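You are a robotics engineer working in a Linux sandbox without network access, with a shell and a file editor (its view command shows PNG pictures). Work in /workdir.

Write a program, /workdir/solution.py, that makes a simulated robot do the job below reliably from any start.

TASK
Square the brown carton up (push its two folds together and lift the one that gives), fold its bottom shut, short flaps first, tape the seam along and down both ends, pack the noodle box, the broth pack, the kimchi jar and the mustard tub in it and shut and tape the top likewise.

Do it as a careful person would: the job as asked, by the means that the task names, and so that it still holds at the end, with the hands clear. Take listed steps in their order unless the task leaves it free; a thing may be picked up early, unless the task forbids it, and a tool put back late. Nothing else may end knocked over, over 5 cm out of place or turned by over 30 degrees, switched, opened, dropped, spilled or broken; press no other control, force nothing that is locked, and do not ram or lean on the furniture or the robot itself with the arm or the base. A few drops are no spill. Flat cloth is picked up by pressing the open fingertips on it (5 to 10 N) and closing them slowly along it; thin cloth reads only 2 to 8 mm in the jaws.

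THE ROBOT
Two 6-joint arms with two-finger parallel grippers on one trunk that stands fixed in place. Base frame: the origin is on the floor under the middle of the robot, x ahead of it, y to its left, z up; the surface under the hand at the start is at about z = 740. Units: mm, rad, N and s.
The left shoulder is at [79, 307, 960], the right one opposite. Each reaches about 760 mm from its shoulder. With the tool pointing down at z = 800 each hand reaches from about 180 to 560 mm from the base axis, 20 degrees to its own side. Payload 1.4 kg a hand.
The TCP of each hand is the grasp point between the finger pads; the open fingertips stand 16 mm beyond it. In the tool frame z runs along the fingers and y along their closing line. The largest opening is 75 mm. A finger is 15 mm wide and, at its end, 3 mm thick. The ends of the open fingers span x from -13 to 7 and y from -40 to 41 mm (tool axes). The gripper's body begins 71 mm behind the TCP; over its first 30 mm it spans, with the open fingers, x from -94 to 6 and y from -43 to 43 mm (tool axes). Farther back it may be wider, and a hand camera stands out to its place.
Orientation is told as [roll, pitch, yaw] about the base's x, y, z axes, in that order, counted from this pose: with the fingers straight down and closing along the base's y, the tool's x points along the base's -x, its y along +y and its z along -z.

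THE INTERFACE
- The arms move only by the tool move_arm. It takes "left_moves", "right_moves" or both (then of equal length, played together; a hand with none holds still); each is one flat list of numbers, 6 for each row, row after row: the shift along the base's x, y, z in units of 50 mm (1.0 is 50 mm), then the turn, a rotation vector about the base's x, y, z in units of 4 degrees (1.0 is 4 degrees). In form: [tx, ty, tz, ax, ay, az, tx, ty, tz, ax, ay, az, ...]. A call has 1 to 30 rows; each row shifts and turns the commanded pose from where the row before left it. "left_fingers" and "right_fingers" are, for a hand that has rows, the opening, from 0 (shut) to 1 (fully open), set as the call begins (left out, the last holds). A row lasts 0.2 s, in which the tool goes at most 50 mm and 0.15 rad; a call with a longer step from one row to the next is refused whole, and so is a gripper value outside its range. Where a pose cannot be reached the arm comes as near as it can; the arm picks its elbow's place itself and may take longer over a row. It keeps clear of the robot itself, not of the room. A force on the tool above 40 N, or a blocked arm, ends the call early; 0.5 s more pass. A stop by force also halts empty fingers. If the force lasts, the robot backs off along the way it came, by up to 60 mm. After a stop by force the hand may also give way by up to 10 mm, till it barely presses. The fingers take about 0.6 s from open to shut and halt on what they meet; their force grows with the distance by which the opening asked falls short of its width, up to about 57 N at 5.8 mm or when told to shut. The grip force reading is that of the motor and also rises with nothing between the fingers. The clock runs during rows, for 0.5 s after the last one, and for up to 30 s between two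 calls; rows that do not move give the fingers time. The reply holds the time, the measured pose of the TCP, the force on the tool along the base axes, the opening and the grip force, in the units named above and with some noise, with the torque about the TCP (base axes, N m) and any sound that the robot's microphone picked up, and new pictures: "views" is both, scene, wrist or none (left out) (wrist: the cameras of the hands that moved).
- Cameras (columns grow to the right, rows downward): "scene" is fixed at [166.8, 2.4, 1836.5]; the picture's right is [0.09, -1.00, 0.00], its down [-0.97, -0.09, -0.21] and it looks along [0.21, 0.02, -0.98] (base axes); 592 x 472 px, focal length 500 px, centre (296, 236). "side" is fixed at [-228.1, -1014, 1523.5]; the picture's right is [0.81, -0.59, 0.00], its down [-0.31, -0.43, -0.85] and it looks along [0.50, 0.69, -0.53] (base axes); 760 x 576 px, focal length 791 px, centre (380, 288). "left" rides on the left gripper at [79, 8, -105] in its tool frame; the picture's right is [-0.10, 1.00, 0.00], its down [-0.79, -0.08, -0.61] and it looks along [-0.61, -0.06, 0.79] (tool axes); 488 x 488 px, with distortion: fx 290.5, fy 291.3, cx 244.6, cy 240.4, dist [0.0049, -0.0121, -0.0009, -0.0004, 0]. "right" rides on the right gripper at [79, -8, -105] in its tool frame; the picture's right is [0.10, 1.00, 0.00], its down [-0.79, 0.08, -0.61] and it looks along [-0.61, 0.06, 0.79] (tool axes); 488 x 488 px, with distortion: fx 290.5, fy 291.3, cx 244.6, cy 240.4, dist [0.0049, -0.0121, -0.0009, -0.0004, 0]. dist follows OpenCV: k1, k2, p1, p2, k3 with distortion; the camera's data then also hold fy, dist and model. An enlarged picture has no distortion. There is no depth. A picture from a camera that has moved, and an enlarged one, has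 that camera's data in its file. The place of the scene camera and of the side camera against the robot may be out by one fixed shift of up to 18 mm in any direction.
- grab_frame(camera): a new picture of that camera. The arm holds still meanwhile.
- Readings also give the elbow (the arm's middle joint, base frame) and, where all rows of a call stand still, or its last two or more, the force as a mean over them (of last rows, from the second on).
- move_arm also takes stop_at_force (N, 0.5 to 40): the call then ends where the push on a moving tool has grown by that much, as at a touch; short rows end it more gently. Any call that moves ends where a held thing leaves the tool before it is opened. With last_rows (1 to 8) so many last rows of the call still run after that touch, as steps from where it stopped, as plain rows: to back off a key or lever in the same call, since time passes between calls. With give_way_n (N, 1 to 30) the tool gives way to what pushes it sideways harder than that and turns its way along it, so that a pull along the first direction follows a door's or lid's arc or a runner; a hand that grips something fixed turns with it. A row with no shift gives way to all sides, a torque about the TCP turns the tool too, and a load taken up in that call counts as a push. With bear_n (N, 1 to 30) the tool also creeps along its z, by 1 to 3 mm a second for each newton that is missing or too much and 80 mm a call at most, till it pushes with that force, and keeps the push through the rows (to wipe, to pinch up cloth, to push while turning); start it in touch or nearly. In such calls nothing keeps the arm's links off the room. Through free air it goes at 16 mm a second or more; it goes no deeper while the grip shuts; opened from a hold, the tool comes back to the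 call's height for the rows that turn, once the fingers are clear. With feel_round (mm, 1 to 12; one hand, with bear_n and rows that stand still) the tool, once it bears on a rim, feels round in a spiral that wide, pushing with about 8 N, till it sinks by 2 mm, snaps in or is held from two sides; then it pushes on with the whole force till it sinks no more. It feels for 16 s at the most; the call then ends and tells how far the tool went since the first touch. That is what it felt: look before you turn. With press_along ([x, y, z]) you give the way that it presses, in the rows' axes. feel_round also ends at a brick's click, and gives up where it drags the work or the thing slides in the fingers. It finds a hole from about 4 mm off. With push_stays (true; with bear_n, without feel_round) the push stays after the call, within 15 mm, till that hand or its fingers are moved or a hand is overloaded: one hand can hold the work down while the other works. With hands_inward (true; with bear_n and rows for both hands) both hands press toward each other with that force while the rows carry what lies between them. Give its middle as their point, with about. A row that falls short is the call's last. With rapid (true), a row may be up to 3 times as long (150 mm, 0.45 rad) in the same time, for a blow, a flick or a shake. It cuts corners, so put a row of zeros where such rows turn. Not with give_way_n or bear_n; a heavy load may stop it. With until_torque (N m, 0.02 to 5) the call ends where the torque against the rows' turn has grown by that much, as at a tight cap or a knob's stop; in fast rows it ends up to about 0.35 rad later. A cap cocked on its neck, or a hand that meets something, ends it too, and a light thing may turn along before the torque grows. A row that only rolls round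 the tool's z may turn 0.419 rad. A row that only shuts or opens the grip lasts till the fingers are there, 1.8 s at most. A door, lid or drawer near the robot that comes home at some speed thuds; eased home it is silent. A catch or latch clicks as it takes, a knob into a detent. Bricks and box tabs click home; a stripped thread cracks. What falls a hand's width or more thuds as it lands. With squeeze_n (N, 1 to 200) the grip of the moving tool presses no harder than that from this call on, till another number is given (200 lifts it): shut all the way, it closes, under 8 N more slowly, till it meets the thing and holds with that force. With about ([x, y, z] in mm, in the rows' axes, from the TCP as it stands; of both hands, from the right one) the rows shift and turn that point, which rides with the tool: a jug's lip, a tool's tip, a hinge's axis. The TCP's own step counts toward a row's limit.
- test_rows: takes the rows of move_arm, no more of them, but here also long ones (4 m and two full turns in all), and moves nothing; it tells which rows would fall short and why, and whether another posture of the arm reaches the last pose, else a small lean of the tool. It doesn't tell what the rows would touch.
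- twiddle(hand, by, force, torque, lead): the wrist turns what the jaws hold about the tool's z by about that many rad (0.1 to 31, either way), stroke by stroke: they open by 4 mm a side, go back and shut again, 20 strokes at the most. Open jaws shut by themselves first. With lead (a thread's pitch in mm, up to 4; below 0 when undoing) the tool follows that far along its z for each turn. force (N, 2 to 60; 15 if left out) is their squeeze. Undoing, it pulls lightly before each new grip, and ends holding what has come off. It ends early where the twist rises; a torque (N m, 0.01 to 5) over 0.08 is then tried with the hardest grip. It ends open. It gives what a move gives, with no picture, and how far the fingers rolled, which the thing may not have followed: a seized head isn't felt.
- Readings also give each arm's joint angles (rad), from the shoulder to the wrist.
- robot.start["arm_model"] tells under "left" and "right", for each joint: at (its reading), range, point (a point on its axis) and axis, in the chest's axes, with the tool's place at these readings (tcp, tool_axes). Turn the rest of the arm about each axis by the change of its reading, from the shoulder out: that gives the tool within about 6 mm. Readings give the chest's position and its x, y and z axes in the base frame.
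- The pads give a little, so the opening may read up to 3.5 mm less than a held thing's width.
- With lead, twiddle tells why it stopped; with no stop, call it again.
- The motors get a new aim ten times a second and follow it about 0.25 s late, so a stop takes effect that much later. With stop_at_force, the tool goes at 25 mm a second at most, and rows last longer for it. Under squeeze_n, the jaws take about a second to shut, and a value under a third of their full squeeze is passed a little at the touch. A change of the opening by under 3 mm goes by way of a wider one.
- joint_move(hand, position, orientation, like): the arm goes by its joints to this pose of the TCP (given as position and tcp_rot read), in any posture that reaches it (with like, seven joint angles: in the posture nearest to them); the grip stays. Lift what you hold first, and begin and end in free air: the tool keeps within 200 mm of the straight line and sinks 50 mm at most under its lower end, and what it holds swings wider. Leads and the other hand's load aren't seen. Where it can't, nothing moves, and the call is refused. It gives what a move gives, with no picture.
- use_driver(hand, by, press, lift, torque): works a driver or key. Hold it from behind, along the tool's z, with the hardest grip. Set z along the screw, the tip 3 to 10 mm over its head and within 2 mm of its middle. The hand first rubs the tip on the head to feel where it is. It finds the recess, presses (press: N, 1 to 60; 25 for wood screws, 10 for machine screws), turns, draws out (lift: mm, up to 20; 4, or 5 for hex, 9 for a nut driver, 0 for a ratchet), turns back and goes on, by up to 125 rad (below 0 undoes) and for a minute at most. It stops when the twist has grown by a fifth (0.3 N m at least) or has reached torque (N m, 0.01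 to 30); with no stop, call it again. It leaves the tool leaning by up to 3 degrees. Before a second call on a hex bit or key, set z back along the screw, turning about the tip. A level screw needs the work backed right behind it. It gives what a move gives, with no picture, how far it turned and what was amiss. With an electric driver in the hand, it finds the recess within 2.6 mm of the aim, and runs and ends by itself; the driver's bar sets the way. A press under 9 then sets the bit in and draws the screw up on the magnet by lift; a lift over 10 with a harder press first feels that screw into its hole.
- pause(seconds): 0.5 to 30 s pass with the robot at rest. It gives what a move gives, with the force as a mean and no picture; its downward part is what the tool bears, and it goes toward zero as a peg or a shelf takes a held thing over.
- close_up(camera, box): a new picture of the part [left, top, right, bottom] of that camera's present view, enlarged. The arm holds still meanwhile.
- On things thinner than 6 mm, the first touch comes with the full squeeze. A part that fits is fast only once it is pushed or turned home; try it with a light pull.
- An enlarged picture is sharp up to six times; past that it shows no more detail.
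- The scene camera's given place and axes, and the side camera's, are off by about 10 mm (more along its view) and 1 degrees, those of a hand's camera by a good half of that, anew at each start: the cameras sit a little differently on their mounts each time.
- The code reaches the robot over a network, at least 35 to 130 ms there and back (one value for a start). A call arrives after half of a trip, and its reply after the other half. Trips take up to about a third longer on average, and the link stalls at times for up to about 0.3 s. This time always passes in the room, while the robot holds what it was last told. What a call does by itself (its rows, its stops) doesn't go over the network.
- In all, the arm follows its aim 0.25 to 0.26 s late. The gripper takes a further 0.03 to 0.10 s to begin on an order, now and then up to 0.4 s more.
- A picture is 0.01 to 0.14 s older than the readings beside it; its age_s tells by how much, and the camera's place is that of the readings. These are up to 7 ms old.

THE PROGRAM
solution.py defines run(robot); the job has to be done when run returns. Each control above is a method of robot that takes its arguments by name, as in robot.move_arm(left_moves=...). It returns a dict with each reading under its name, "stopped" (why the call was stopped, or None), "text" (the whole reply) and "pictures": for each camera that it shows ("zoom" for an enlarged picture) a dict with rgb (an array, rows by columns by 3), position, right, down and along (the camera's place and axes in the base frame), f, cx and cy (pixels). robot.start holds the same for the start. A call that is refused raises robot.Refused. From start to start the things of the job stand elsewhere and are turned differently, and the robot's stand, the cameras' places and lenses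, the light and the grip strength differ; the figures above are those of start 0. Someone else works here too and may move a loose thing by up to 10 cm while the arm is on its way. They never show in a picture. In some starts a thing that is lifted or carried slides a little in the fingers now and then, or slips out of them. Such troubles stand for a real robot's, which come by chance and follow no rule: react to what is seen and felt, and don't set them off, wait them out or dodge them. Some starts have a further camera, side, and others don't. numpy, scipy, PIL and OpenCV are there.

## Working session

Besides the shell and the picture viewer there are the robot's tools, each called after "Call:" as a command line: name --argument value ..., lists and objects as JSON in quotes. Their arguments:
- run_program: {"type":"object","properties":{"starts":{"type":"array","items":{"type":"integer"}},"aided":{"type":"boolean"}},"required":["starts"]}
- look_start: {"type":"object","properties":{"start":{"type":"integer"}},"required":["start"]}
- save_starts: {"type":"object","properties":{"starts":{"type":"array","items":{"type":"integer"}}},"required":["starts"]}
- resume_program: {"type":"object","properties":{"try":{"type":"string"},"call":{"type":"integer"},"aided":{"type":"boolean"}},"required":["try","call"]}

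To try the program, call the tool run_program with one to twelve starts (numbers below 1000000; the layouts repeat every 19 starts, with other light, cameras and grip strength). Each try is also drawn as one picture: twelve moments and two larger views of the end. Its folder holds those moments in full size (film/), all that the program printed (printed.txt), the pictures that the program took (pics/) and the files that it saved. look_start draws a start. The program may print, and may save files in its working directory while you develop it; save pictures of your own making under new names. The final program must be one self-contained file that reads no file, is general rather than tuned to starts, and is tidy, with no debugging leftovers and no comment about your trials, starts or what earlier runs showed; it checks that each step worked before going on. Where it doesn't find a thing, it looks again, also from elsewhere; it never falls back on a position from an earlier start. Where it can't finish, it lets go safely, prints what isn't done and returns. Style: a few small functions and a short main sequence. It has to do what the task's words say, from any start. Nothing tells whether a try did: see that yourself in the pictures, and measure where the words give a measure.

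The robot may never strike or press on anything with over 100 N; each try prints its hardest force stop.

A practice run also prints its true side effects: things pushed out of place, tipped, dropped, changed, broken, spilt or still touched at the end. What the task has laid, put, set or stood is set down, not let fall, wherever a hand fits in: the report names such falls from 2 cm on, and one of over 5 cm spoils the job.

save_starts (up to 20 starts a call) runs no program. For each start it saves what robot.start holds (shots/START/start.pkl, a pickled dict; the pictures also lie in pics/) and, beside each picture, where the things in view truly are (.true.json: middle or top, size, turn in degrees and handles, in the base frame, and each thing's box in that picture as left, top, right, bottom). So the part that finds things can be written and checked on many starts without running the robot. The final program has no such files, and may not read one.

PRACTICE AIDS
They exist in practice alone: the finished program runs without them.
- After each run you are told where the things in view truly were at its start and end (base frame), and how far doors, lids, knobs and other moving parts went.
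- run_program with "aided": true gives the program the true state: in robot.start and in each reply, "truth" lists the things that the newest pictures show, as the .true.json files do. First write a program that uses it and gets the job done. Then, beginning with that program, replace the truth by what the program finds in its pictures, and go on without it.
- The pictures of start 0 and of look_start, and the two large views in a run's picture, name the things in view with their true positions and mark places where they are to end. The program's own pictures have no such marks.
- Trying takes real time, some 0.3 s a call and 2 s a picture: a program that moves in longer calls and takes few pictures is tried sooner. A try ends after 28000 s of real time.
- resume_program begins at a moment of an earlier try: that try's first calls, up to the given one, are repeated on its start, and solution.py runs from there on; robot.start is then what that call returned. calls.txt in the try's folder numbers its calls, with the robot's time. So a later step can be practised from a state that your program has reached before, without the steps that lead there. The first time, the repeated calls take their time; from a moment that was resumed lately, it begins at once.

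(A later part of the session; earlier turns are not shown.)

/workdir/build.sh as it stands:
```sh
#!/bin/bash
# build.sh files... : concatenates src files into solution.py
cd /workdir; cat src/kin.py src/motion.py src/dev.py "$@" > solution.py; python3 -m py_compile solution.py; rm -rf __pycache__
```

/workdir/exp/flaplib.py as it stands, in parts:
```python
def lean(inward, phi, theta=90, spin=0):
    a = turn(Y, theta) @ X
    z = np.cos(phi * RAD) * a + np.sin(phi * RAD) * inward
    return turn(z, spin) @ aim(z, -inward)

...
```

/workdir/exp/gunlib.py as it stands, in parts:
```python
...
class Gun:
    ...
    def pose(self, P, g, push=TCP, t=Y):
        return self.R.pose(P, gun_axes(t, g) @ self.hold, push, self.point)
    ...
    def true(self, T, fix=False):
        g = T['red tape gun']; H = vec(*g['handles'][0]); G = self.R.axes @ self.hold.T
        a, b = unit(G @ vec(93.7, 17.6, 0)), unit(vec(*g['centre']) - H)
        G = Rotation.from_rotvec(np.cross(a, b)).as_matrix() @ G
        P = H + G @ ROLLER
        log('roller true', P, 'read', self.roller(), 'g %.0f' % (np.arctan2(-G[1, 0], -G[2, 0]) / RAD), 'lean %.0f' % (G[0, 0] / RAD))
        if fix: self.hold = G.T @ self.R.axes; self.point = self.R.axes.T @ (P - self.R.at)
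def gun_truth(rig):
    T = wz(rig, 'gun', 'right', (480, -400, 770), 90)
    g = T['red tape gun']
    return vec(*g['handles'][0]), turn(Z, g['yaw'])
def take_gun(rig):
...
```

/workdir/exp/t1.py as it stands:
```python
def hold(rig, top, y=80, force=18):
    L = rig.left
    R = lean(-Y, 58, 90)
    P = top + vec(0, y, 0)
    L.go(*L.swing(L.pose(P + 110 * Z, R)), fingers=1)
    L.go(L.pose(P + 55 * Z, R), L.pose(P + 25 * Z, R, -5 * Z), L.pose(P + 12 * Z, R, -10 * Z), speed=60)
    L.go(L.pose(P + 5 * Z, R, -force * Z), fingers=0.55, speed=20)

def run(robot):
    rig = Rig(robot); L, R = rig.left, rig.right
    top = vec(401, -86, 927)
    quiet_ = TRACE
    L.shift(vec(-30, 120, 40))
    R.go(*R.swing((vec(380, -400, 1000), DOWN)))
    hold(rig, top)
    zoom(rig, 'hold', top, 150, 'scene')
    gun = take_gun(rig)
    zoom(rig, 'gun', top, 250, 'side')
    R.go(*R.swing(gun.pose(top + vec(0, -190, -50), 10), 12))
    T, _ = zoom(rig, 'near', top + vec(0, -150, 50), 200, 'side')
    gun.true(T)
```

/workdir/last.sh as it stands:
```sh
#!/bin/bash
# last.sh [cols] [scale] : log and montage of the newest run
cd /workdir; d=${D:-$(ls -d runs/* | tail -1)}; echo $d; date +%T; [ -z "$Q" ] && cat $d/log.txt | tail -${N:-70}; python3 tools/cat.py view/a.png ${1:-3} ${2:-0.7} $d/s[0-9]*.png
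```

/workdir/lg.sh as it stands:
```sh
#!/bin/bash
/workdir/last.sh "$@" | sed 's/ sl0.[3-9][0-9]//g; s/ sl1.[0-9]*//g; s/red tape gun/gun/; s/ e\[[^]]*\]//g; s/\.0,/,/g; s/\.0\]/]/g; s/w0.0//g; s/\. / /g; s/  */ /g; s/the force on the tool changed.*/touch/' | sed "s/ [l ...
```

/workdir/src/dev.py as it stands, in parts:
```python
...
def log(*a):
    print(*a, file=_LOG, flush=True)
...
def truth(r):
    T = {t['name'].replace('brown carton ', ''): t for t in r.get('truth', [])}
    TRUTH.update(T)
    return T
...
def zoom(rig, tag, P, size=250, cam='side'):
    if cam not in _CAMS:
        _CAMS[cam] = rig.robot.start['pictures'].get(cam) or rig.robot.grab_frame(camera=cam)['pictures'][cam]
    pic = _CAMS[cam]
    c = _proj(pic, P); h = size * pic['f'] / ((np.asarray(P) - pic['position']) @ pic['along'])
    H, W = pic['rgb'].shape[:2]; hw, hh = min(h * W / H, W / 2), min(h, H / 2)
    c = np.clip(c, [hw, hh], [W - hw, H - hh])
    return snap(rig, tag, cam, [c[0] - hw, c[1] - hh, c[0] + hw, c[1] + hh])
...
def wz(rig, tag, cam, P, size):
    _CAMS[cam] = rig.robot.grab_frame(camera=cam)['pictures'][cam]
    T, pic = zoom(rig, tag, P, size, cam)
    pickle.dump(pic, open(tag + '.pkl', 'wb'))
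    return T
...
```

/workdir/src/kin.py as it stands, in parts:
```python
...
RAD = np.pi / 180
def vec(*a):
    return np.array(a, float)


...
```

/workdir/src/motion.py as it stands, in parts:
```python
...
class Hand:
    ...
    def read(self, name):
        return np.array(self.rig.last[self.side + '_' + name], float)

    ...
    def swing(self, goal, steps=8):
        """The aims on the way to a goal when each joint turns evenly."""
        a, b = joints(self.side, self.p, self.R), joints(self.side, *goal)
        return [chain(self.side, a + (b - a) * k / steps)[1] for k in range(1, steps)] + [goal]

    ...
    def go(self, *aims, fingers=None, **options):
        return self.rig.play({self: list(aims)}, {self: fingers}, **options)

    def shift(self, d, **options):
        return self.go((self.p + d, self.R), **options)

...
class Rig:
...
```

Call:
resume_program --try "042_start6" --call 72 --aided true

```text
start 6: the program crashed; ended at 116 s after 10 calls; force stops 0; side effects: carton back bottom is still touched; carton front bottom is still touched; picture: runs/044_start6/film.png
truly, at the start (base frame, mm): brown carton middle [396.0, -35.0, 742.0], turned -90.0 degrees; noodle box middle [411.0, 259.0, 757.0], turned -8.0 degrees; brown carton inside top [346.0, -35.0, 818.0], turned -90.0 degrees; broth pack middle [429.0, 158.0, 772.0], turned -113.0 degrees; kimchi jar middle [604.0, 205.0, 770.0], turned -64.0 degrees; mustard tub middle [568.0, 332.0, 760.0], turned -113.0 degrees; brown carton front bottom flap middle [302.0, -35.0, 742.0], turned to 0.0 degrees (shut 90.0, open 0.0); brown carton left bottom flap middle [306.0, 0.0, 748.0], turned to 0.0 degrees (shut 90.0, open 0.0); brown carton back bottom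 flap middle [301.0, -185.0, 751.0], turned to 0.0 degrees (shut 90.0, open 0.0); brown carton left wall middle [396.0, 0.0, 748.0], turned to 2.0 degrees (shut 90.0, open 0.0); brown carton right bottom flap middle [305.0, -220.0, 744.0], turned to -0.0 degrees (shut 90.0, open 0.0); brown carton back wall middle [395.0, -185.0, 751.0], turned to 178.0 degrees (shut 90.0, open 0.0); splash pan middle [375.0, 410.0, 749.0], turned -78.0 degrees; brown carton right wall middle [395.0, -221.0, 744.0], turned to 2.0 degrees (shut 90.0, open 0.0); brown carton left top flap middle [486.0, -1.0, 748.0], turned to 0.0 degrees (shut 90.0, open 0.0); brown carton front top flap middle [490.0, -36.0, 742.0], turned to 0.0 degrees (shut 90.0, open 0.0)
truly, at the end (base frame, mm): brown carton middle [324.0, -86.0, 871.0], turned -89.0 degrees; noodle box middle [411.0, 259.0, 757.0], turned -8.0 degrees; brown carton inside top [401.0, -85.0, 921.0], turned -89.0 degrees; broth pack middle [432.0, 161.0, 772.0], turned -112.0 degrees; kimchi jar middle [604.0, 205.0, 770.0], turned -64.0 degrees; mustard tub middle [568.0, 332.0, 760.0], turned -113.0 degrees; brown carton left bottom flap middle [399.0, -12.0, 922.0], turned to 92.0 degrees (shut 90.0, open 0.0); brown carton left wall middle [399.0, 26.0, 871.0], turned to 88.8 degrees (shut 90.0, open 0.0); brown carton back bottom flap middle [440.0, -87.0, 929.0], turned to 86.8 degrees (shut 90.0, open 0.0); brown carton front bottom flap middle [362.0, -85.0, 927.0], turned to 90.4 degrees (shut 90.0, open 0.0); brown carton back wall middle [478.0, -86.0, 871.0], turned to 91.2 degrees (shut 90.0, open 0.0); brown carton left top flap middle [399.0, 26.0, 781.0], turned to 0.0 degrees (shut 90.0, open 0.0); brown carton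 right bottom flap middle [403.0, -160.0, 920.0], turned to 94.5 degrees (shut 90.0, open 0.0); brown carton back top flap middle [477.0, -86.0, 778.0], turned to 1.5 degrees (shut 90.0, open 0.0); brown carton front top flap middle [324.0, -86.0, 778.0], turned to 0.4 degrees (shut 90.0, open 0.0); brown carton right wall middle [403.0, -198.0, 871.0], turned to 88.8 degrees (shut 90.0, open 0.0)
truly, parts that move: brown carton front bottom flap turns from 90 (shut) to 0 (open) degrees: 0 at the start, 0 to 90.4 on the way, 90.4 at the end; brown carton left bottom flap turns from 90 (shut) to 0 (open) degrees: 0 at the start, 0 to 92 on the way, 92 at the end; brown carton back bottom flap turns from 90 (shut) to 0 (open) degrees: 0 at the start, 0 to 86.8 on the way, 86.8 at the end; brown carton left wall turns from 90 (shut) to 0 (open) degrees: 2 at the start, 2 to 88.8 on the way, 88.8 at the end; brown carton right bottom flap turns from 90 (shut) to 0 (open) degrees: -0 at the start, -0 to 94.5 on the way, 94.5 at the end; brown carton back wall turns from 90 (shut) to 0 (open) degrees: 178 at the start, 91.2 to 178 on the way, 91.2 at the end; brown carton right wall turns from 90 (shut) to 0 (open) degrees: 2 at the start, 2 to 88.8 on the way, 88.8 at the end; brown carton left top flap turns from 90 (shut) to 0 (open) degrees: 0 at the start, 0 to 0 on the way, 0 at the end
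Traceback (most recent call last):
  File "solution.py", line 370, in run
    gun = take_gun(rig)
  File "solution.py", line 333, in take_gun
    H, G = gun_truth(rig)
           ~~~~~~~~~^^^^^
  File "solution.py", line 328, in gun_truth
    g = T['red tape gun']
        ~^^^^^^^^^^^^^^^^
KeyError: 'red tape gun'
```

```bash
cd /workdir; W=200 ./lg.sh 3 0.6 | grep -v '^ t'; tail -1 runs/044_start6/calls.txt; grep '  t' runs/044_start6/log.txt | tail -3
```

```text
runs/044_start6
21:58:18
TRUTH hold rW=89 lW=89 bW=91 lB=92 rB=94 fB=90 bB=87 bT=2 brown carton [324, -86, 871] yaw-89.0 tilt90
TRUTH gun rW=89 lW=89 bW=91 lB=92 rB=94 fB=90 bB=87 bT=2 brown carton [324, -86, 871] yaw-89.0 tilt90
(293, 1065, 3)
82 116.0 s close_up
  t112.5 l p[404  12 943] e[ 10. -14.  20.] er6.5 F[-0. -1.  8.] w74.7 sl0.77 
  t114.7 l p[407  14 934] e[ 18. -27.  34.] er11.5 F[ 0. -1. 18.] w40.7 sl0.84 
  t115.8 r p[ 382 -399  930] e[2. 1. 0.] er0.3 F[0. 1. 1.] w59.6 sl0.33 
```

View /workdir/view/a.png

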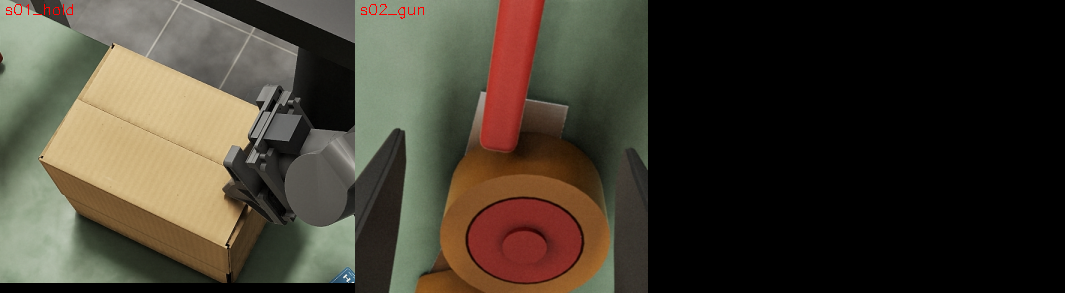

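```bash
cd /workdir; ls runs/044_start6/pics | tail -6; python3 - <<'E'
s=open('exp/gunlib.py').read()
s=s.replace("""    T = wz(rig, 'gun', 'right', (480, -400, 770), 90)
""","""    for cam in ('right', 'side', 'scene'):
        T = truth(rig.robot.grab_frame(camera=cam))
        log(cam, len(T), 'red tape gun' in T)
        if 'red tape gun' in T: break
""")
open('exp/gunlib.py','w').write(s)
E
./build.sh exp/flaplib.py exp/gunlib.py exp/t1.py
```

```text
104_zoom.json
104_zoom.png
106_right.json
106_right.png
107_zoom.json
107_zoom.png
```

Call:
resume_program --try "042_start6" --call 72 --aided true

```text
start 6: the program crashed; ended at 116 s after 11 calls; force stops 0; side effects: carton back bottom is still touched; carton front bottom is still touched; picture: runs/045_start6/film.png
truly, at the start (base frame, mm): brown carton middle [396.0, -35.0, 742.0], turned -90.0 degrees; noodle box middle [411.0, 259.0, 757.0], turned -8.0 degrees; brown carton inside top [346.0, -35.0, 818.0], turned -90.0 degrees; broth pack middle [429.0, 158.0, 772.0], turned -113.0 degrees; kimchi jar middle [604.0, 205.0, 770.0], turned -64.0 degrees; mustard tub middle [568.0, 332.0, 760.0], turned -113.0 degrees; brown carton front bottom flap middle [302.0, -35.0, 742.0], turned to 0.0 degrees (shut 90.0, open 0.0); brown carton left bottom flap middle [306.0, 0.0, 748.0], turned to 0.0 degrees (shut 90.0, open 0.0); brown carton back bottom flap middle [301.0, -185.0, 751.0], turned to 0.0 degrees (shut 90.0, open 0.0); brown carton left wall middle [396.0, 0.0, 748.0], turned to 2.0 degrees (shut 90.0, open 0.0); brown carton right bottom flap middle [305.0, -220.0, 744.0], turned to -0.0 degrees (shut 90.0, open 0.0); brown carton back wall middle [395.0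, -185.0, 751.0], turned to 178.0 degrees (shut 90.0, open 0.0); splash pan middle [375.0, 410.0, 749.0], turned -78.0 degrees; brown carton right wall middle [395.0, -221.0, 744.0], turned to 2.0 degrees (shut 90.0, open 0.0); brown carton left top flap middle [486.0, -1.0, 748.0], turned to 0.0 degrees (shut 90.0, open 0.0); brown carton front top flap middle [490.0, -36.0, 742.0], turned to 0.0 degrees (shut 90.0, open 0.0)
truly, at the end (base frame, mm): brown carton middle [324.0, -86.0, 871.0], turned -89.0 degrees; noodle box middle [411.0, 259.0, 757.0], turned -8.0 degrees; brown carton inside top [401.0, -85.0, 921.0], turned -89.0 degrees; broth pack middle [432.0, 161.0, 772.0], turned -112.0 degrees; kimchi jar middle [604.0, 205.0, 770.0], turned -64.0 degrees; mustard tub middle [568.0, 332.0, 760.0], turned -113.0 degrees; brown carton left bottom flap middle [399.0, -12.0, 922.0], turned to 92.1 degrees (shut 90.0, open 0.0); brown carton left wall middle [399.0, 26.0, 871.0], turned to 88.8 degrees (shut 90.0, open 0.0); brown carton back bottom flap middle [439.0, -87.0, 929.0], turned to 86.8 degrees (shut 90.0, open 0.0); brown carton front bottom flap middle [362.0, -85.0, 927.0], turned to 90.4 degrees (shut 90.0, open 0.0); brown carton back wall middle [478.0, -86.0, 871.0], turned to 91.2 degrees (shut 90.0, open 0.0); brown carton left top flap middle [399.0, 26.0, 781.0], turned to 0.0 degrees (shut 90.0, open 0.0); brown carton right bottom flap middle [403.0, -160.0, 920.0], turned to 94.5 degrees (shut 90.0, open 0.0); brown carton back top flap middle [477.0, -86.0, 778.0], turned to 1.5 degrees (shut 90.0, open 0.0); brown carton front top flap middle [324.0, -86.0, 778.0], turned to 0.1 degrees (shut 90.0, open 0.0); brown carton right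 wall middle [403.0, -198.0, 871.0], turned to 88.8 degrees (shut 90.0, open 0.0)
truly, parts that move: brown carton front bottom flap turns from 90 (shut) to 0 (open) degrees: 0 at the start, 0 to 90.4 on the way, 90.4 at the end; brown carton left bottom flap turns from 90 (shut) to 0 (open) degrees: 0 at the start, 0 to 92.1 on the way, 92.1 at the end; brown carton back bottom flap turns from 90 (shut) to 0 (open) degrees: 0 at the start, 0 to 86.8 on the way, 86.8 at the end; brown carton left wall turns from 90 (shut) to 0 (open) degrees: 2 at the start, 2 to 88.8 on the way, 88.8 at the end; brown carton right bottom flap turns from 90 (shut) to 0 (open) degrees: -0 at the start, -0 to 94.5 on the way, 94.5 at the end; brown carton back wall turns from 90 (shut) to 0 (open) degrees: 178 at the start, 91.2 to 178 on the way, 91.2 at the end; brown carton right wall turns from 90 (shut) to 0 (open) degrees: 2 at the start, 2 to 88.8 on the way, 88.8 at the end; brown carton left top flap turns from 90 (shut) to 0 (open) degrees: 0 at the start, 0 to 0 on the way, 0 at the end
Traceback (most recent call last):
  File "solution.py", line 373, in run
    gun = take_gun(rig)
  File "solution.py", line 336, in take_gun
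    H, G = gun_truth(rig)
           ~~~~~~~~~^^^^^
  File "solution.py", line 331, in gun_truth
    g = T['red tape gun']
        ~^^^^^^^^^^^^^^^^
KeyError: 'red tape gun'
```

```bash
cd /workdir; W=200 ./lg.sh 3 0.6 | grep -v '^ t'; tail -1 runs/045_start6/calls.txt; grep '  t' runs/045_start6/log.txt | tail -3
```

```text
runs/045_start6
21:59:54
TRUTH hold rW=89 lW=89 bW=91 lB=92 rB=94 fB=90 bB=87 bT=2 brown carton [324, -86, 871] yaw-89.0 tilt90
right 16 False
side 16 False
scene 16 False
(283, 1065, 3)
83 116.2 s grab_frame
  t112.6 l p[404  12 943] e[  9. -14.  20.] er6.3 F[-1. -0.  8.] w74.7 sl0.77 
  t114.8 l p[406  15 934] e[ 18. -27.  34.] er11.6 F[-0. -0. 18.] w40.7 sl0.84 
  t116.0 r p[ 382 -399  931] e[2. 1. 1.] er0.2 F[-0.  0.  1.] w59.6 sl0.33 
```

View /workdir/view/a.png

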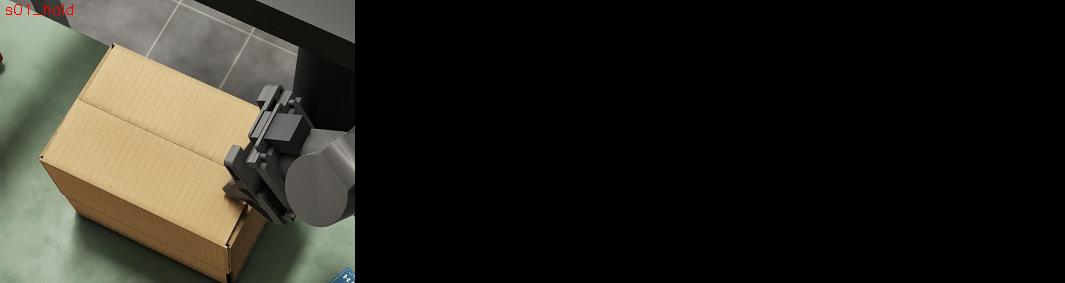

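```bash
cd /workdir; python3 - <<'E'
s=open('exp/t1.py').read()
s=s.replace("""    hold(rig, top)
    zoom(rig, 'hold', top, 150, 'scene')
    gun = take_gun(rig)
""","""    gun = take_gun(rig)
""").replace("vec(-30, 120, 40)","vec(-60, 260, 40)").replace("    gun.true(T)","    gun.true(T)\n    hold(rig, top)\n    zoom(rig, 'hold', top, 150, 'scene')")
open('exp/t1.py','w').write(s)
E
./build.sh exp/flaplib.py exp/gunlib.py exp/t1.py
```

```text
(no output)
```

Call:
resume_program --try "042_start6" --call 72 --aided true

```text
start 6: the program ran to its end; ended at 147 s after 27 calls; force stops 0; side effects: carton back is still touched; carton left bottom is still touched; tape gun is still touched; carton back bottom is still touched; picture: runs/046_start6/film.png
truly, at the start (base frame, mm): brown carton middle [396.0, -35.0, 742.0], turned -90.0 degrees; noodle box middle [411.0, 259.0, 757.0], turned -8.0 degrees; brown carton inside top [346.0, -35.0, 818.0], turned -90.0 degrees; broth pack middle [429.0, 158.0, 772.0], turned -113.0 degrees; kimchi jar middle [604.0, 205.0, 770.0], turned -64.0 degrees; mustard tub middle [568.0, 332.0, 760.0], turned -113.0 degrees; brown carton front bottom flap middle [302.0, -35.0, 742.0], turned to 0.0 degrees (shut 90.0, open 0.0); brown carton left bottom flap middle [306.0, 0.0, 748.0], turned to 0.0 degrees (shut 90.0, open 0.0); brown carton back bottom flap middle [301.0, -185.0, 751.0], turned to 0.0 degrees (shut 90.0, open 0.0); brown carton left wall middle [396.0, 0.0, 748.0], turned to 2.0 degrees (shut 90.0, open 0.0); brown carton right bottom flap middle [305.0, -220.0, 744.0], turned to -0.0 degrees (shut 90.0, open 0.0); brown carton back wall middle [395.0, -185.0, 751.0],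 turned to 178.0 degrees (shut 90.0, open 0.0); splash pan middle [375.0, 410.0, 749.0], turned -78.0 degrees; brown carton right wall middle [395.0, -221.0, 744.0], turned to 2.0 degrees (shut 90.0, open 0.0); brown carton left top flap middle [486.0, -1.0, 748.0], turned to 0.0 degrees (shut 90.0, open 0.0); brown carton front top flap middle [490.0, -36.0, 742.0], turned to 0.0 degrees (shut 90.0, open 0.0)
truly, at the end (base frame, mm): brown carton middle [245.0, -49.0, 871.0], turned -104.0 degrees; noodle box middle [411.0, 259.0, 757.0], turned -8.0 degrees; brown carton inside top [319.0, -68.0, 921.0], turned -104.0 degrees; broth pack middle [432.0, 161.0, 772.0], turned -112.0 degrees; kimchi jar middle [604.0, 205.0, 770.0], turned -64.0 degrees; mustard tub middle [568.0, 332.0, 760.0], turned -113.0 degrees; red tape gun middle [396.0, -308.0, 1025.0], turned -93.0 degrees; brown carton left bottom flap middle [337.0, 9.0, 899.0], turned to 128.9 degrees (shut 90.0, open 0.0); brown carton left wall middle [345.0, 38.0, 871.0], turned to 87.4 degrees (shut 90.0, open 0.0); brown carton back bottom flap middle [372.0, -87.0, 959.0], turned to 34.3 degrees (shut 90.0, open 0.0); brown carton back wall middle [392.0, -92.0, 871.0], turned to 92.6 degrees (shut 90.0, open 0.0); brown carton front bottom flap middle [273.0, -56.0, 952.0], turned to 49.8 degrees (shut 90.0, open 0.0); brown carton left top flap middle [345.0, 38.0, 781.0], turned to 0.0 degrees (shut 90.0, open 0.0); brown carton back top flap middle [393.0, -93.0, 778.0], turned to -1.5 degrees (shut 90.0, open 0.0); brown carton right bottom flap middle [303.0, -143.0, 920.0], turned to 94.4 degrees (shut 90.0, open 0.0); brown carton front top flap middle [246.0, -50.0, 778.0], turned to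 2.1 degrees (shut 90.0, open 0.0)
truly, parts that move: brown carton front bottom flap turns from 90 (shut) to 0 (open) degrees: 0 at the start, 0 to 87.9 on the way, 49.8 at the end; brown carton left bottom flap turns from 90 (shut) to 0 (open) degrees: 0 at the start, 0 to 128.9 on the way, 128.9 at the end; brown carton back bottom flap turns from 90 (shut) to 0 (open) degrees: 0 at the start, 0 to 48.3 on the way, 34.3 at the end; brown carton left wall turns from 90 (shut) to 0 (open) degrees: 2 at the start, 2 to 88.9 on the way, 87.4 at the end; brown carton right bottom flap turns from 90 (shut) to 0 (open) degrees: -0 at the start, -0 to 94.5 on the way, 94.4 at the end; brown carton back wall turns from 90 (shut) to 0 (open) degrees: 178 at the start, 91.1 to 178 on the way, 92.6 at the end; brown carton right wall turns from 90 (shut) to 0 (open) degrees: 2 at the start, 2 to 88.9 on the way, 87.4 at the end; brown carton left top flap turns from 90 (shut) to 0 (open) degrees: 0 at the start, 0 to 0 on the way, 0 at the end
```

```bash
cd /workdir; W=200 ./lg.sh 3 0.6 | grep -v '^ t'; tail -1 runs/046_start6/calls.txt; grep '  t' runs/046_start6/log.txt | tail -4
```

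```text
runs/046_start6
22:02:25
 ! left hand out of reach, approached as far as the arm can: row 7 (row 7: joint 4 at its end (1 is at the shoulder); short by 11.0 mm and 0.0 rad)
right 16 True
right 16 True
TRUTH gun rW=89 lW=89 bW=91 lB=92 rB=94 fB=50 bB=48 brown carton [324, -86, 871] yaw-89.0 tilt90 gun [501, -406, 909] yaw55.0 tilt2
TRUTH near rW=89 lW=89 bW=91 lB=92 rB=94 fB=50 bB=48 bT=1 brown carton [269, -51, 871] yaw-112.0 tilt90 gun [396, -308, 1025] yaw-93.0 tilt89
roller true [ 394.7 -286.1 876.9] read [ 401.2 -277.5 875.6] g 12 lean -1
TRUTH hold lW=87 bW=93 lB=129 rB=94 fB=50 bB=34 fT=2 bT=-2 brown carton [245, -49, 871] yaw-104.0 tilt90 gun [396, -308, 1025] yaw-93.0 tilt89
(346, 1368, 3)
99 146.7 s close_up
  t137.4 r p[ 401 -281 1063] e[ -8.  -3. -19.] er3.2 F[ 1.  0. -3.] w21.8 sl0.55 
  t141.3 l p[ 402    8 1042] e[ 1. -2. -1.] er0.8 F[2. 1. 0.] w74.7 sl0.68 
  t144.3 l p[400  18 932] e[ 5. -8.  9.] er3.0 F[ 0. -0.  4.] w74.7 sl0.77 
  t146.5 l p[402  23 919] e[ 14. -18.  19.] er7.5 F[ 0. -0. 12.] w41.1 sl0.84 
```

View /workdir/view/a.png

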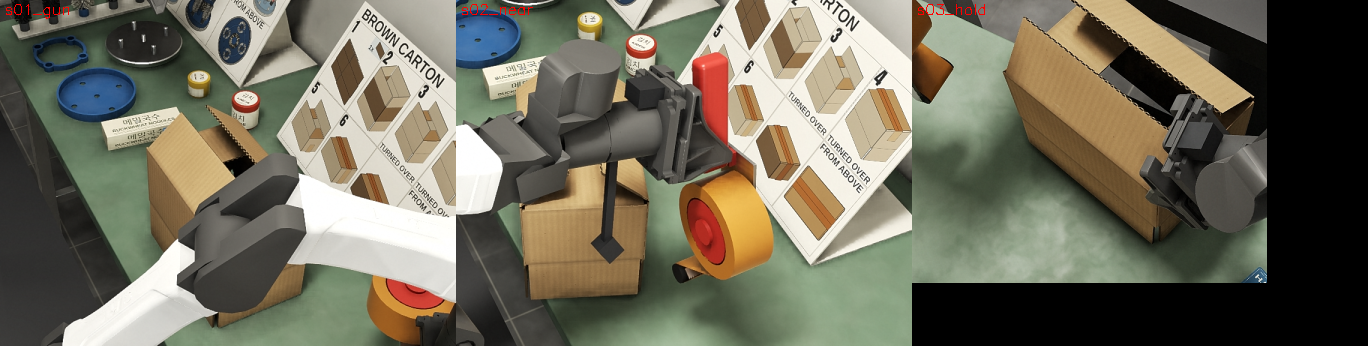

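```bash
cd /workdir; tail -12 runs/046_start6/calls.txt | tr '\n' ';'; python3 - <<'E'
s=open('exp/t1.py').read()
s=s[:s.index('def run')]
open('exp/holdlib.py','w').write(s)
open('exp/t1.py','w').write('''def run(robot):
    rig = Rig(robot); L, R = rig.left, rig.right
    top = vec(401, -86, 927)
    gun = Gun(R)
    R.shift(vec(0, -30, 130))
    R.go(*R.swing(gun.pose(top + vec(0, -260, 60), 10), 12))
    R.go(gun.pose(top + vec(0, -165, -50), 10))
    T, _ = zoom(rig, 'near', top + vec(0, -150, 50), 200, 'side')
    gun.true(T)
    hold(rig, top)
    zoom(rig, 'hold', top, 150, 'scene')
''')
E
./build.sh exp/flaplib.py exp/gunlib.py exp/holdlib.py exp/t1.py
```

```text
88 126.9 s move_arm;89 128.8 s move_arm;90 131.0 s move_arm;91 131.1 s grab_frame;92 131.2 s close_up;93 137.4 s move_arm;94 137.5 s close_up;95 141.3 s move_arm;96 144.3 s move_arm;97 146.5 s move_arm;98 146.6 s grab_frame;99 146.7 s close_up;
```

Call:
resume_program --try "046_start6" --call 92 --aided true

```text
start 6: the program ran to its end; ended at 149 s after 10 calls; force stops 0; side effects: carton back bottom is still touched; carton front bottom is still touched; tape gun is still touched; picture: runs/047_start6/film.png
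truly, at the start (base frame, mm): brown carton middle [396.0, -35.0, 742.0], turned -90.0 degrees; noodle box middle [411.0, 259.0, 757.0], turned -8.0 degrees; brown carton inside top [346.0, -35.0, 818.0], turned -90.0 degrees; broth pack middle [429.0, 158.0, 772.0], turned -113.0 degrees; kimchi jar middle [604.0, 205.0, 770.0], turned -64.0 degrees; mustard tub middle [568.0, 332.0, 760.0], turned -113.0 degrees; brown carton front bottom flap middle [302.0, -35.0, 742.0], turned to 0.0 degrees (shut 90.0, open 0.0); brown carton left bottom flap middle [306.0, 0.0, 748.0], turned to 0.0 degrees (shut 90.0, open 0.0); brown carton back bottom flap middle [301.0, -185.0, 751.0], turned to 0.0 degrees (shut 90.0, open 0.0); brown carton left wall middle [396.0, 0.0, 748.0], turned to 2.0 degrees (shut 90.0, open 0.0); brown carton right bottom flap middle [305.0, -220.0, 744.0], turned to -0.0 degrees (shut 90.0, open 0.0); brown carton back wall middle [395.0, -185.0, 751.0], turned to 178.0 degrees (shut 90.0, open 0.0); splash pan middle [375.0, 410.0, 749.0], turned -78.0 degrees; brown carton right wall middle [395.0, -221.0, 744.0], turned to 2.0 degrees (shut 90.0, open 0.0); brown carton left top flap middle [486.0, -1.0, 748.0], turned to 0.0 degrees (shut 90.0, open 0.0); brown carton front top flap middle [490.0, -36.0, 742.0], turned to 0.0 degrees (shut 90.0, open 0.0)
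truly, at the end (base frame, mm): brown carton middle [324.0, -86.0, 871.0], turned -89.0 degrees; noodle box middle [411.0, 259.0, 757.0], turned -8.0 degrees; brown carton inside top [401.0, -85.0, 921.0], turned -89.0 degrees; broth pack middle [432.0, 161.0, 772.0], turned -112.0 degrees; kimchi jar middle [604.0, 205.0, 770.0], turned -64.0 degrees; mustard tub middle [568.0, 332.0, 760.0], turned -113.0 degrees; brown carton left bottom flap middle [399.0, -12.0, 922.0], turned to 92.4 degrees (shut 90.0, open 0.0); red tape gun middle [394.0, -280.0, 1025.0], turned -92.0 degrees; brown carton left wall middle [399.0, 26.0, 871.0], turned to 88.8 degrees (shut 90.0, open 0.0); brown carton back bottom flap middle [440.0, -87.0, 929.0], turned to 86.9 degrees (shut 90.0, open 0.0); brown carton front bottom flap middle [362.0, -85.0, 927.0], turned to 90.5 degrees (shut 90.0, open 0.0); brown carton back wall middle [478.0, -86.0, 871.0], turned to 91.2 degrees (shut 90.0, open 0.0); brown carton left top flap middle [399.0, 26.0, 781.0], turned to 0.0 degrees (shut 90.0, open 0.0); brown carton right bottom flap middle [403.0, -160.0, 920.0], turned to 94.5 degrees (shut 90.0, open 0.0); brown carton right wall middle [403.0, -198.0, 871.0], turned to 88.8 degrees (shut 90.0, open 0.0); brown carton back top flap middle [477.0, -86.0, 778.0], turned to 1.6 degrees (shut 90.0, open 0.0)
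truly, parts that move: brown carton front bottom flap turns from 90 (shut) to 0 (open) degrees: 0 at the start, 0 to 90.5 on the way, 90.5 at the end; brown carton left bottom flap turns from 90 (shut) to 0 (open) degrees: 0 at the start, 0 to 92.4 on the way, 92.4 at the end; brown carton back bottom flap turns from 90 (shut) to 0 (open) degrees: 0 at the start, 0 to 86.9 on the way, 86.9 at the end; brown carton left wall turns from 90 (shut) to 0 (open) degrees: 2 at the start, 2 to 88.8 on the way, 88.8 at the end; brown carton right bottom flap turns from 90 (shut) to 0 (open) degrees: -0 at the start, -0 to 94.5 on the way, 94.5 at the end; brown carton back wall turns from 90 (shut) to 0 (open) degrees: 178 at the start, 91.2 to 178 on the way, 91.2 at the end; brown carton right wall turns from 90 (shut) to 0 (open) degrees: 2 at the start, 2 to 88.8 on the way, 88.8 at the end; brown carton left top flap turns from 90 (shut) to 0 (open) degrees: 0 at the start, 0 to 0 on the way, 0 at the end
```

```bash
cd /workdir; W=200 ./lg.sh 3 0.6 ; tail -1 runs/047_start6/calls.txt
```

```text
runs/047_start6
22:04:56
 t132.4 r p[ 497 -468 976] er3.0 F[ 1 -1 -4.] w21.8 sl0.01 
 ! right hand out of reach, approached as far as the arm can: row 3 (row 3: joint 4 at its end (1 is at the shoulder); short by 37.0 mm and 0.0 rad)
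 t137.9 r p[ 398 -351 1170] er3.9 F[-1 -0 -6.] w21.8 
 t139.3 r p[ 398 -254 1062] er2.8 F[ 0 -0 -4.] w21.8 
TRUTH near rW=89 bW=91 lB=92 rB=94 fB=50 bB=48 bT=2 brown carton [324, -86, 871] yaw-89.0 tilt90 gun [394, -280, 1025] yaw-92.0 tilt90
roller true [ 392.8 -260.3 876.1] read [ 399.6 -250.6 874.4] g 13 lean -1
 t143.2 l p[ 400 7 1042] er0.7 F[ 1 -1 0.] w74.7 
 t146.2 l p[403 10 942] er6.5 F[ 0 -1 10.] w74.7 
 t148.4 l p[406 12 934] er12.0 F[-2 1 20.] w40.7 
TRUTH hold rW=89 lW=89 bW=91 lB=92 rB=94 fB=90 bB=87 bT=2 brown carton [324, -86, 871] yaw-89.0 tilt90 gun [394, -280, 1025] yaw-92.0 tilt90
(346, 1368, 3)
102 148.6 s close_up
```

View /workdir/view/a.png

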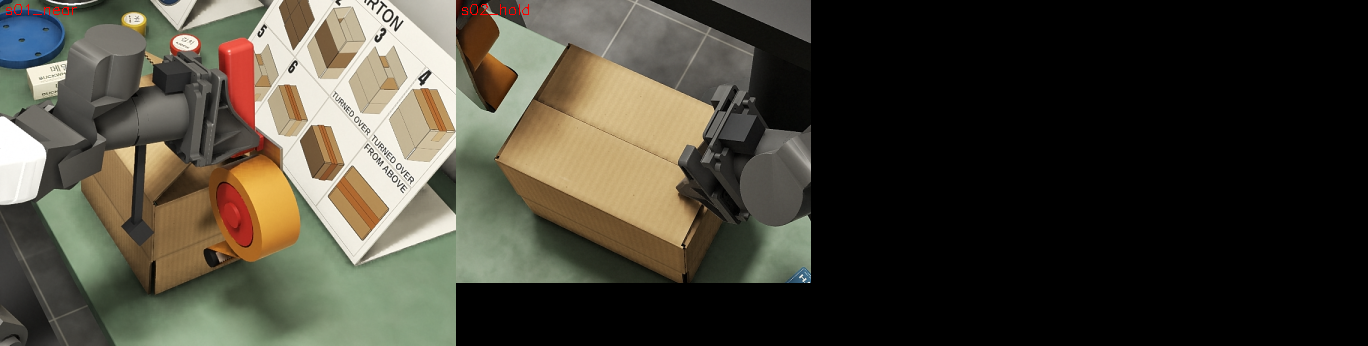

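```bash
cd /workdir; cat > exp/t2.py <<'E'
def run(robot):
    rig = Rig(robot); L, R = rig.left, rig.right
    top = vec(401, -86, 927)
    L.p, L.R = L.pose(top + vec(0, 80, 5), lean(-Y, 58, 90), -18 * Z)
    gun = Gun(R)
    T, _ = zoom(rig, 'near', top + vec(0, -110, 20), 120, 'side')
    gun.true(T, fix=True)
    def look(tag, y=-110):
        T, _ = zoom(rig, tag, top + vec(0, y, 10), 110, 'side')
        if 'red tape gun' in T: gun.true(T)
    def at(y, z, g, F):
        return gun.pose(top + vec(0, y, 3.5 + z), g, F)
    w = -113.5 - 12
    R.go(at(w, -50, 8, 0 * Y), at(w, -50, 8, 8 * Y), speed=40)
    look('wall')
    R.go(at(w, -8, 8, 8 * Y), speed=40)
    look('up')
    R.go(*[at(-113.5 - 12 * np.cos(a * RAD), 12 * np.sin(a * RAD), 8 + a / 8, 8 * (Y * np.cos(a * RAD) - Z * np.sin(a * RAD))) for a in (0, 30, 60, 90)], speed=30)
    look('edge')
    R.go(at(-60, 12, 25, -10 * Z), speed=40)
    look('top', -80)
    R.go(at(10, 12, 30, -10 * Z), speed=40)
    look('mid', -50)
    zoom(rig, 'scene', top, 150, 'scene')
E
./build.sh exp/flaplib.py exp/gunlib.py exp/holdlib.py exp/t2.py
```

```text
(no output)
```

Call:
resume_program --try "047_start6" --call 102 --aided true

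```text
start 6: the program ran to its end; ended at 162 s after 14 calls; force stops 0; side effects: carton front bottom is still touched; tape gun is still touched; picture: runs/048_start6/film.png
truly, at the start (base frame, mm): brown carton middle [396.0, -35.0, 742.0], turned -90.0 degrees; noodle box middle [411.0, 259.0, 757.0], turned -8.0 degrees; brown carton inside top [346.0, -35.0, 818.0], turned -90.0 degrees; broth pack middle [429.0, 158.0, 772.0], turned -113.0 degrees; kimchi jar middle [604.0, 205.0, 770.0], turned -64.0 degrees; mustard tub middle [568.0, 332.0, 760.0], turned -113.0 degrees; brown carton front bottom flap middle [302.0, -35.0, 742.0], turned to 0.0 degrees (shut 90.0, open 0.0); brown carton left bottom flap middle [306.0, 0.0, 748.0], turned to 0.0 degrees (shut 90.0, open 0.0); brown carton back bottom flap middle [301.0, -185.0, 751.0], turned to 0.0 degrees (shut 90.0, open 0.0); brown carton left wall middle [396.0, 0.0, 748.0], turned to 2.0 degrees (shut 90.0, open 0.0); brown carton right bottom flap middle [305.0, -220.0, 744.0], turned to -0.0 degrees (shut 90.0, open 0.0); brown carton back wall middle [395.0, -185.0, 751.0], turned to 178.0 degrees (shut 90.0, open 0.0); splash pan middle [375.0, 410.0, 749.0], turned -78.0 degrees; brown carton right wall middle [395.0, -221.0, 744.0], turned to 2.0 degrees (shut 90.0, open 0.0); brown carton left top flap middle [486.0, -1.0, 748.0], turned to 0.0 degrees (shut 90.0, open 0.0); brown carton front top flap middle [490.0, -36.0, 742.0], turned to 0.0 degrees (shut 90.0, open 0.0)
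truly, at the end (base frame, mm): brown carton middle [331.0, -85.0, 871.0], turned -89.0 degrees; noodle box middle [411.0, 259.0, 757.0], turned -8.0 degrees; brown carton inside top [407.0, -84.0, 921.0], turned -89.0 degrees; broth pack middle [432.0, 161.0, 772.0], turned -112.0 degrees; kimchi jar middle [604.0, 205.0, 770.0], turned -64.0 degrees; mustard tub middle [568.0, 332.0, 760.0], turned -113.0 degrees; brown carton left bottom flap middle [405.0, -11.0, 918.0], turned to 97.1 degrees (shut 90.0, open 0.0); red tape gun middle [399.0, -58.0, 1086.0], turned -93.0 degrees; brown carton left wall middle [405.0, 27.0, 871.0], turned to 88.9 degrees (shut 90.0, open 0.0); brown carton front bottom flap middle [369.0, -84.0, 926.0], turned to 90.7 degrees (shut 90.0, open 0.0); brown carton back bottom flap middle [446.0, -85.0, 927.0], turned to 90.5 degrees (shut 90.0, open 0.0); brown carton back wall middle [484.0, -84.0, 871.0], turned to 91.1 degrees (shut 90.0, open 0.0); brown carton left top flap middle [405.0, 27.0, 781.0], turned to 0.0 degrees (shut 90.0, open 0.0); brown carton right bottom flap middle [410.0, -159.0, 920.0], turned to 94.5 degrees (shut 90.0, open 0.0); brown carton back top flap middle [481.0, -84.0, 778.0], turned to 5.8 degrees (shut 90.0, open 0.0); brown carton front top flap middle [328.0, -86.0, 778.0], turned to -4.1 degrees (shut 90.0, open 0.0)
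truly, parts that move: brown carton front bottom flap turns from 90 (shut) to 0 (open) degrees: 0 at the start, 0 to 90.7 on the way, 90.7 at the end; brown carton left bottom flap turns from 90 (shut) to 0 (open) degrees: 0 at the start, 0 to 97.1 on the way, 97.1 at the end; brown carton back bottom flap turns from 90 (shut) to 0 (open) degrees: 0 at the start, 0 to 90.5 on the way, 90.5 at the end; brown carton left wall turns from 90 (shut) to 0 (open) degrees: 2 at the start, 2 to 88.9 on the way, 88.9 at the end; brown carton right bottom flap turns from 90 (shut) to 0 (open) degrees: -0 at the start, -0 to 94.5 on the way, 94.5 at the end; brown carton back wall turns from 90 (shut) to 0 (open) degrees: 178 at the start, 91.1 to 178 on the way, 91.1 at the end; brown carton right wall turns from 90 (shut) to 0 (open) degrees: 2 at the start, 2 to 88.8 on the way, 88.8 at the end; brown carton left top flap turns from 90 (shut) to 0 (open) degrees: 0 at the start, 0 to 0 on the way, 0 at the end
```

```bash
cd /workdir; W=200 ./lg.sh 3 0.6 ; tail -1 runs/048_start6/calls.txt
```

```text
runs/048_start6
22:07:32
TRUTH near rW=89 lW=89 bW=91 lB=92 rB=94 fB=90 bB=87 bT=2 brown carton [324, -86, 871] yaw-89.0 tilt90 gun [394, -280, 1025] yaw-92.0 tilt90
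roller true [ 394 -260.3 876.1] read [ 399.4 -250.6 874.1] g 13 lean 0
 t151.6 r p[ 408 -214 1069] er13.7 F[ 0 -6 -3.] w21.8 
 ! heard: rip
TRUTH wall rW=89 lW=89 bW=91 lB=93 rB=94 fB=90 bB=87 bT=2 brown carton [325, -83, 874] yaw-88.0 tilt90 gun [404, -241, 1029] yaw-84.0 tilt91
roller true [ 403.7 -204.6 883.5] read [ 405.8 -195.5 884.5] g 6 lean 0
 t153.5 r p[ 406 -210 1111] er12.4 F[ 0 -6 -5.] w21.8 
 ! heard: rip
TRUTH up lW=89 bW=91 lB=97 rB=94 fB=91 bB=87 bT=2 brown carton [325, -77, 878] yaw-89.0 tilt90 gun [404, -236, 1070] yaw-81.0 tilt91
roller true [ 404 -196.8 924.8] read [ 404.4 -187.6 926.8] g 5 lean 1
 t156.2 r p[ 398 -175 1100] er2.5 F[-0 -1 -6.] w21.8 
TRUTH edge lW=89 bW=91 lB=97 rB=94 fB=91 bB=87 bT=1 brown carton [325, -86, 871] yaw-89.0 tilt90 gun [392, -207, 1070] yaw-102.0 tilt85
roller true [ 379 -210.4 920.5] read [ 378.3 -206.9 918.9] g 22 lean -4
 t158.9 r p[ 398 -119 1102] er9.0 F[ 0 -4 -1.] w21.8 
TRUTH top lW=89 bW=91 lB=97 rB=94 fB=91 bB=87 bT=1 brown carton [324, -86, 871] yaw-89.0 tilt90 gun [391, -160, 1081] yaw-99.0 tilt86
roller true [ 377.8 -196.1 936.6] read [ 378.2 -189.7 931.2] g 35 lean -5
 t161.9 r p[ 404 -20 1107] er4.2 F[-0 -1 0.] w21.8 
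 ! heard: snap
TRUTH mid lW=89 bW=91 lB=97 rB=94 fB=91 bB=90 fT=-4 bT=6 brown carton [331, -85, 871] yaw-89.0 tilt90 gun [399, -58, 1086] yaw-93.0 tilt88
roller true [394.4 -91.9 939.6] read [393.8 -87.1 934.5] g 34 lean -1
TRUTH scene lW=89 bW=91 lB=97 rB=94 fB=91 bB=90 fT=-4 bT=6 brown carton [331, -85, 871] yaw-89.0 tilt90 gun [399, -58, 1086] yaw-93.0 tilt88
(1038, 1368, 3)
116 162.2 s close_up
```

View /workdir/view/a.png

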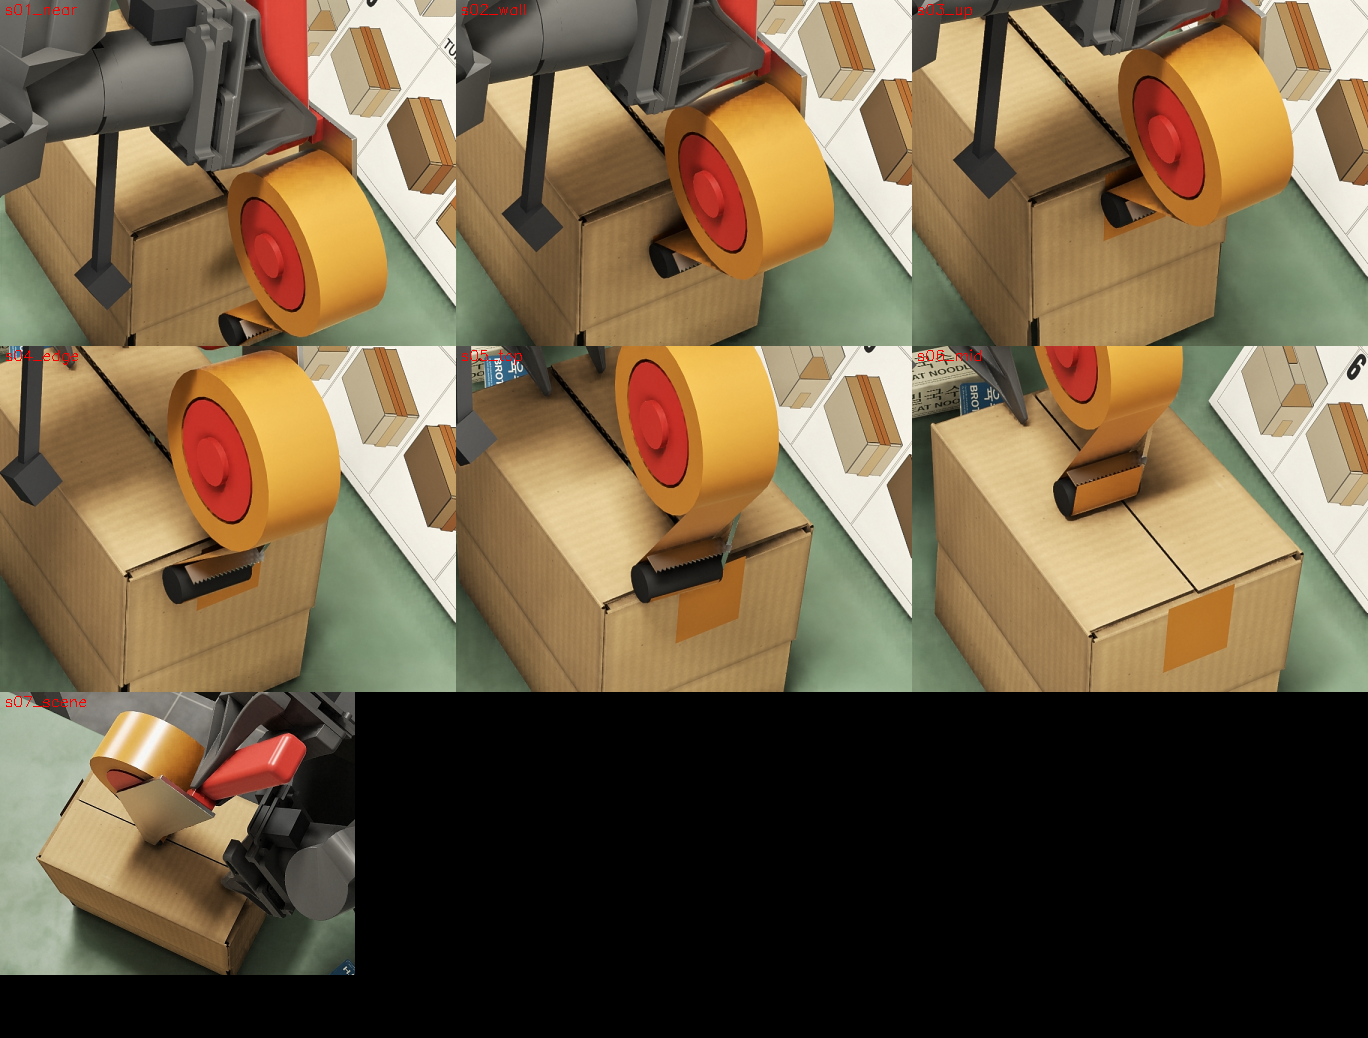

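```bash
cd /workdir; tail -9 runs/047_start6/calls.txt | tr '\n' ';'; cat > exp/t2.py <<'E'
def run(robot):
    rig = Rig(robot); L, R = rig.left, rig.right
    top = vec(401, -86, 927)
    gun = Gun(R)
    hold(rig, top, 10)
    T, _ = zoom(rig, 'near', top + vec(0, -110, 20), 120, 'side')
    gun.true(T, fix=True)
    def look(tag, y=-110):
        T, _ = zoom(rig, tag, top + vec(0, y, 0), 90, 'side')
        if 'red tape gun' in T: gun.true(T)
    def at(y, z, g, F):
        return gun.pose(top + vec(0, y, 3.5 + z), g, F)
    w = -113.5 - 12
    R.go(at(w, -50, 8, 0 * Y), at(w, -50, 8, 3 * Y), speed=40)
    look('wall')
    R.go(at(w, -40, 8, 3 * Y + 2 * Z), at(w, -8, 10, 3 * Y + 2 * Z), speed=40)
    look('up')
    R.go(at(w + 3, 8, 12, 3.5 * Y + 1.5 * Z), at(w + 12, 12, 14, 3 * Y), speed=25)
    look('edge')
    R.go(at(-100, 12, 18, 2 * Y - 5 * Z), speed=25)
    look('on')
    R.go(at(-50, 12, 20, 2 * Y - 7 * Z), speed=40)
    look('top', -80)
E
./build.sh exp/flaplib.py exp/gunlib.py exp/holdlib.py exp/t2.py
```

```text
94 137.9 s move_arm;95 139.3 s move_arm;96 139.3 s grab_frame;97 139.4 s close_up;98 143.2 s move_arm;99 146.2 s move_arm;100 148.4 s move_arm;101 148.5 s grab_frame;102 148.6 s close_up;
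```

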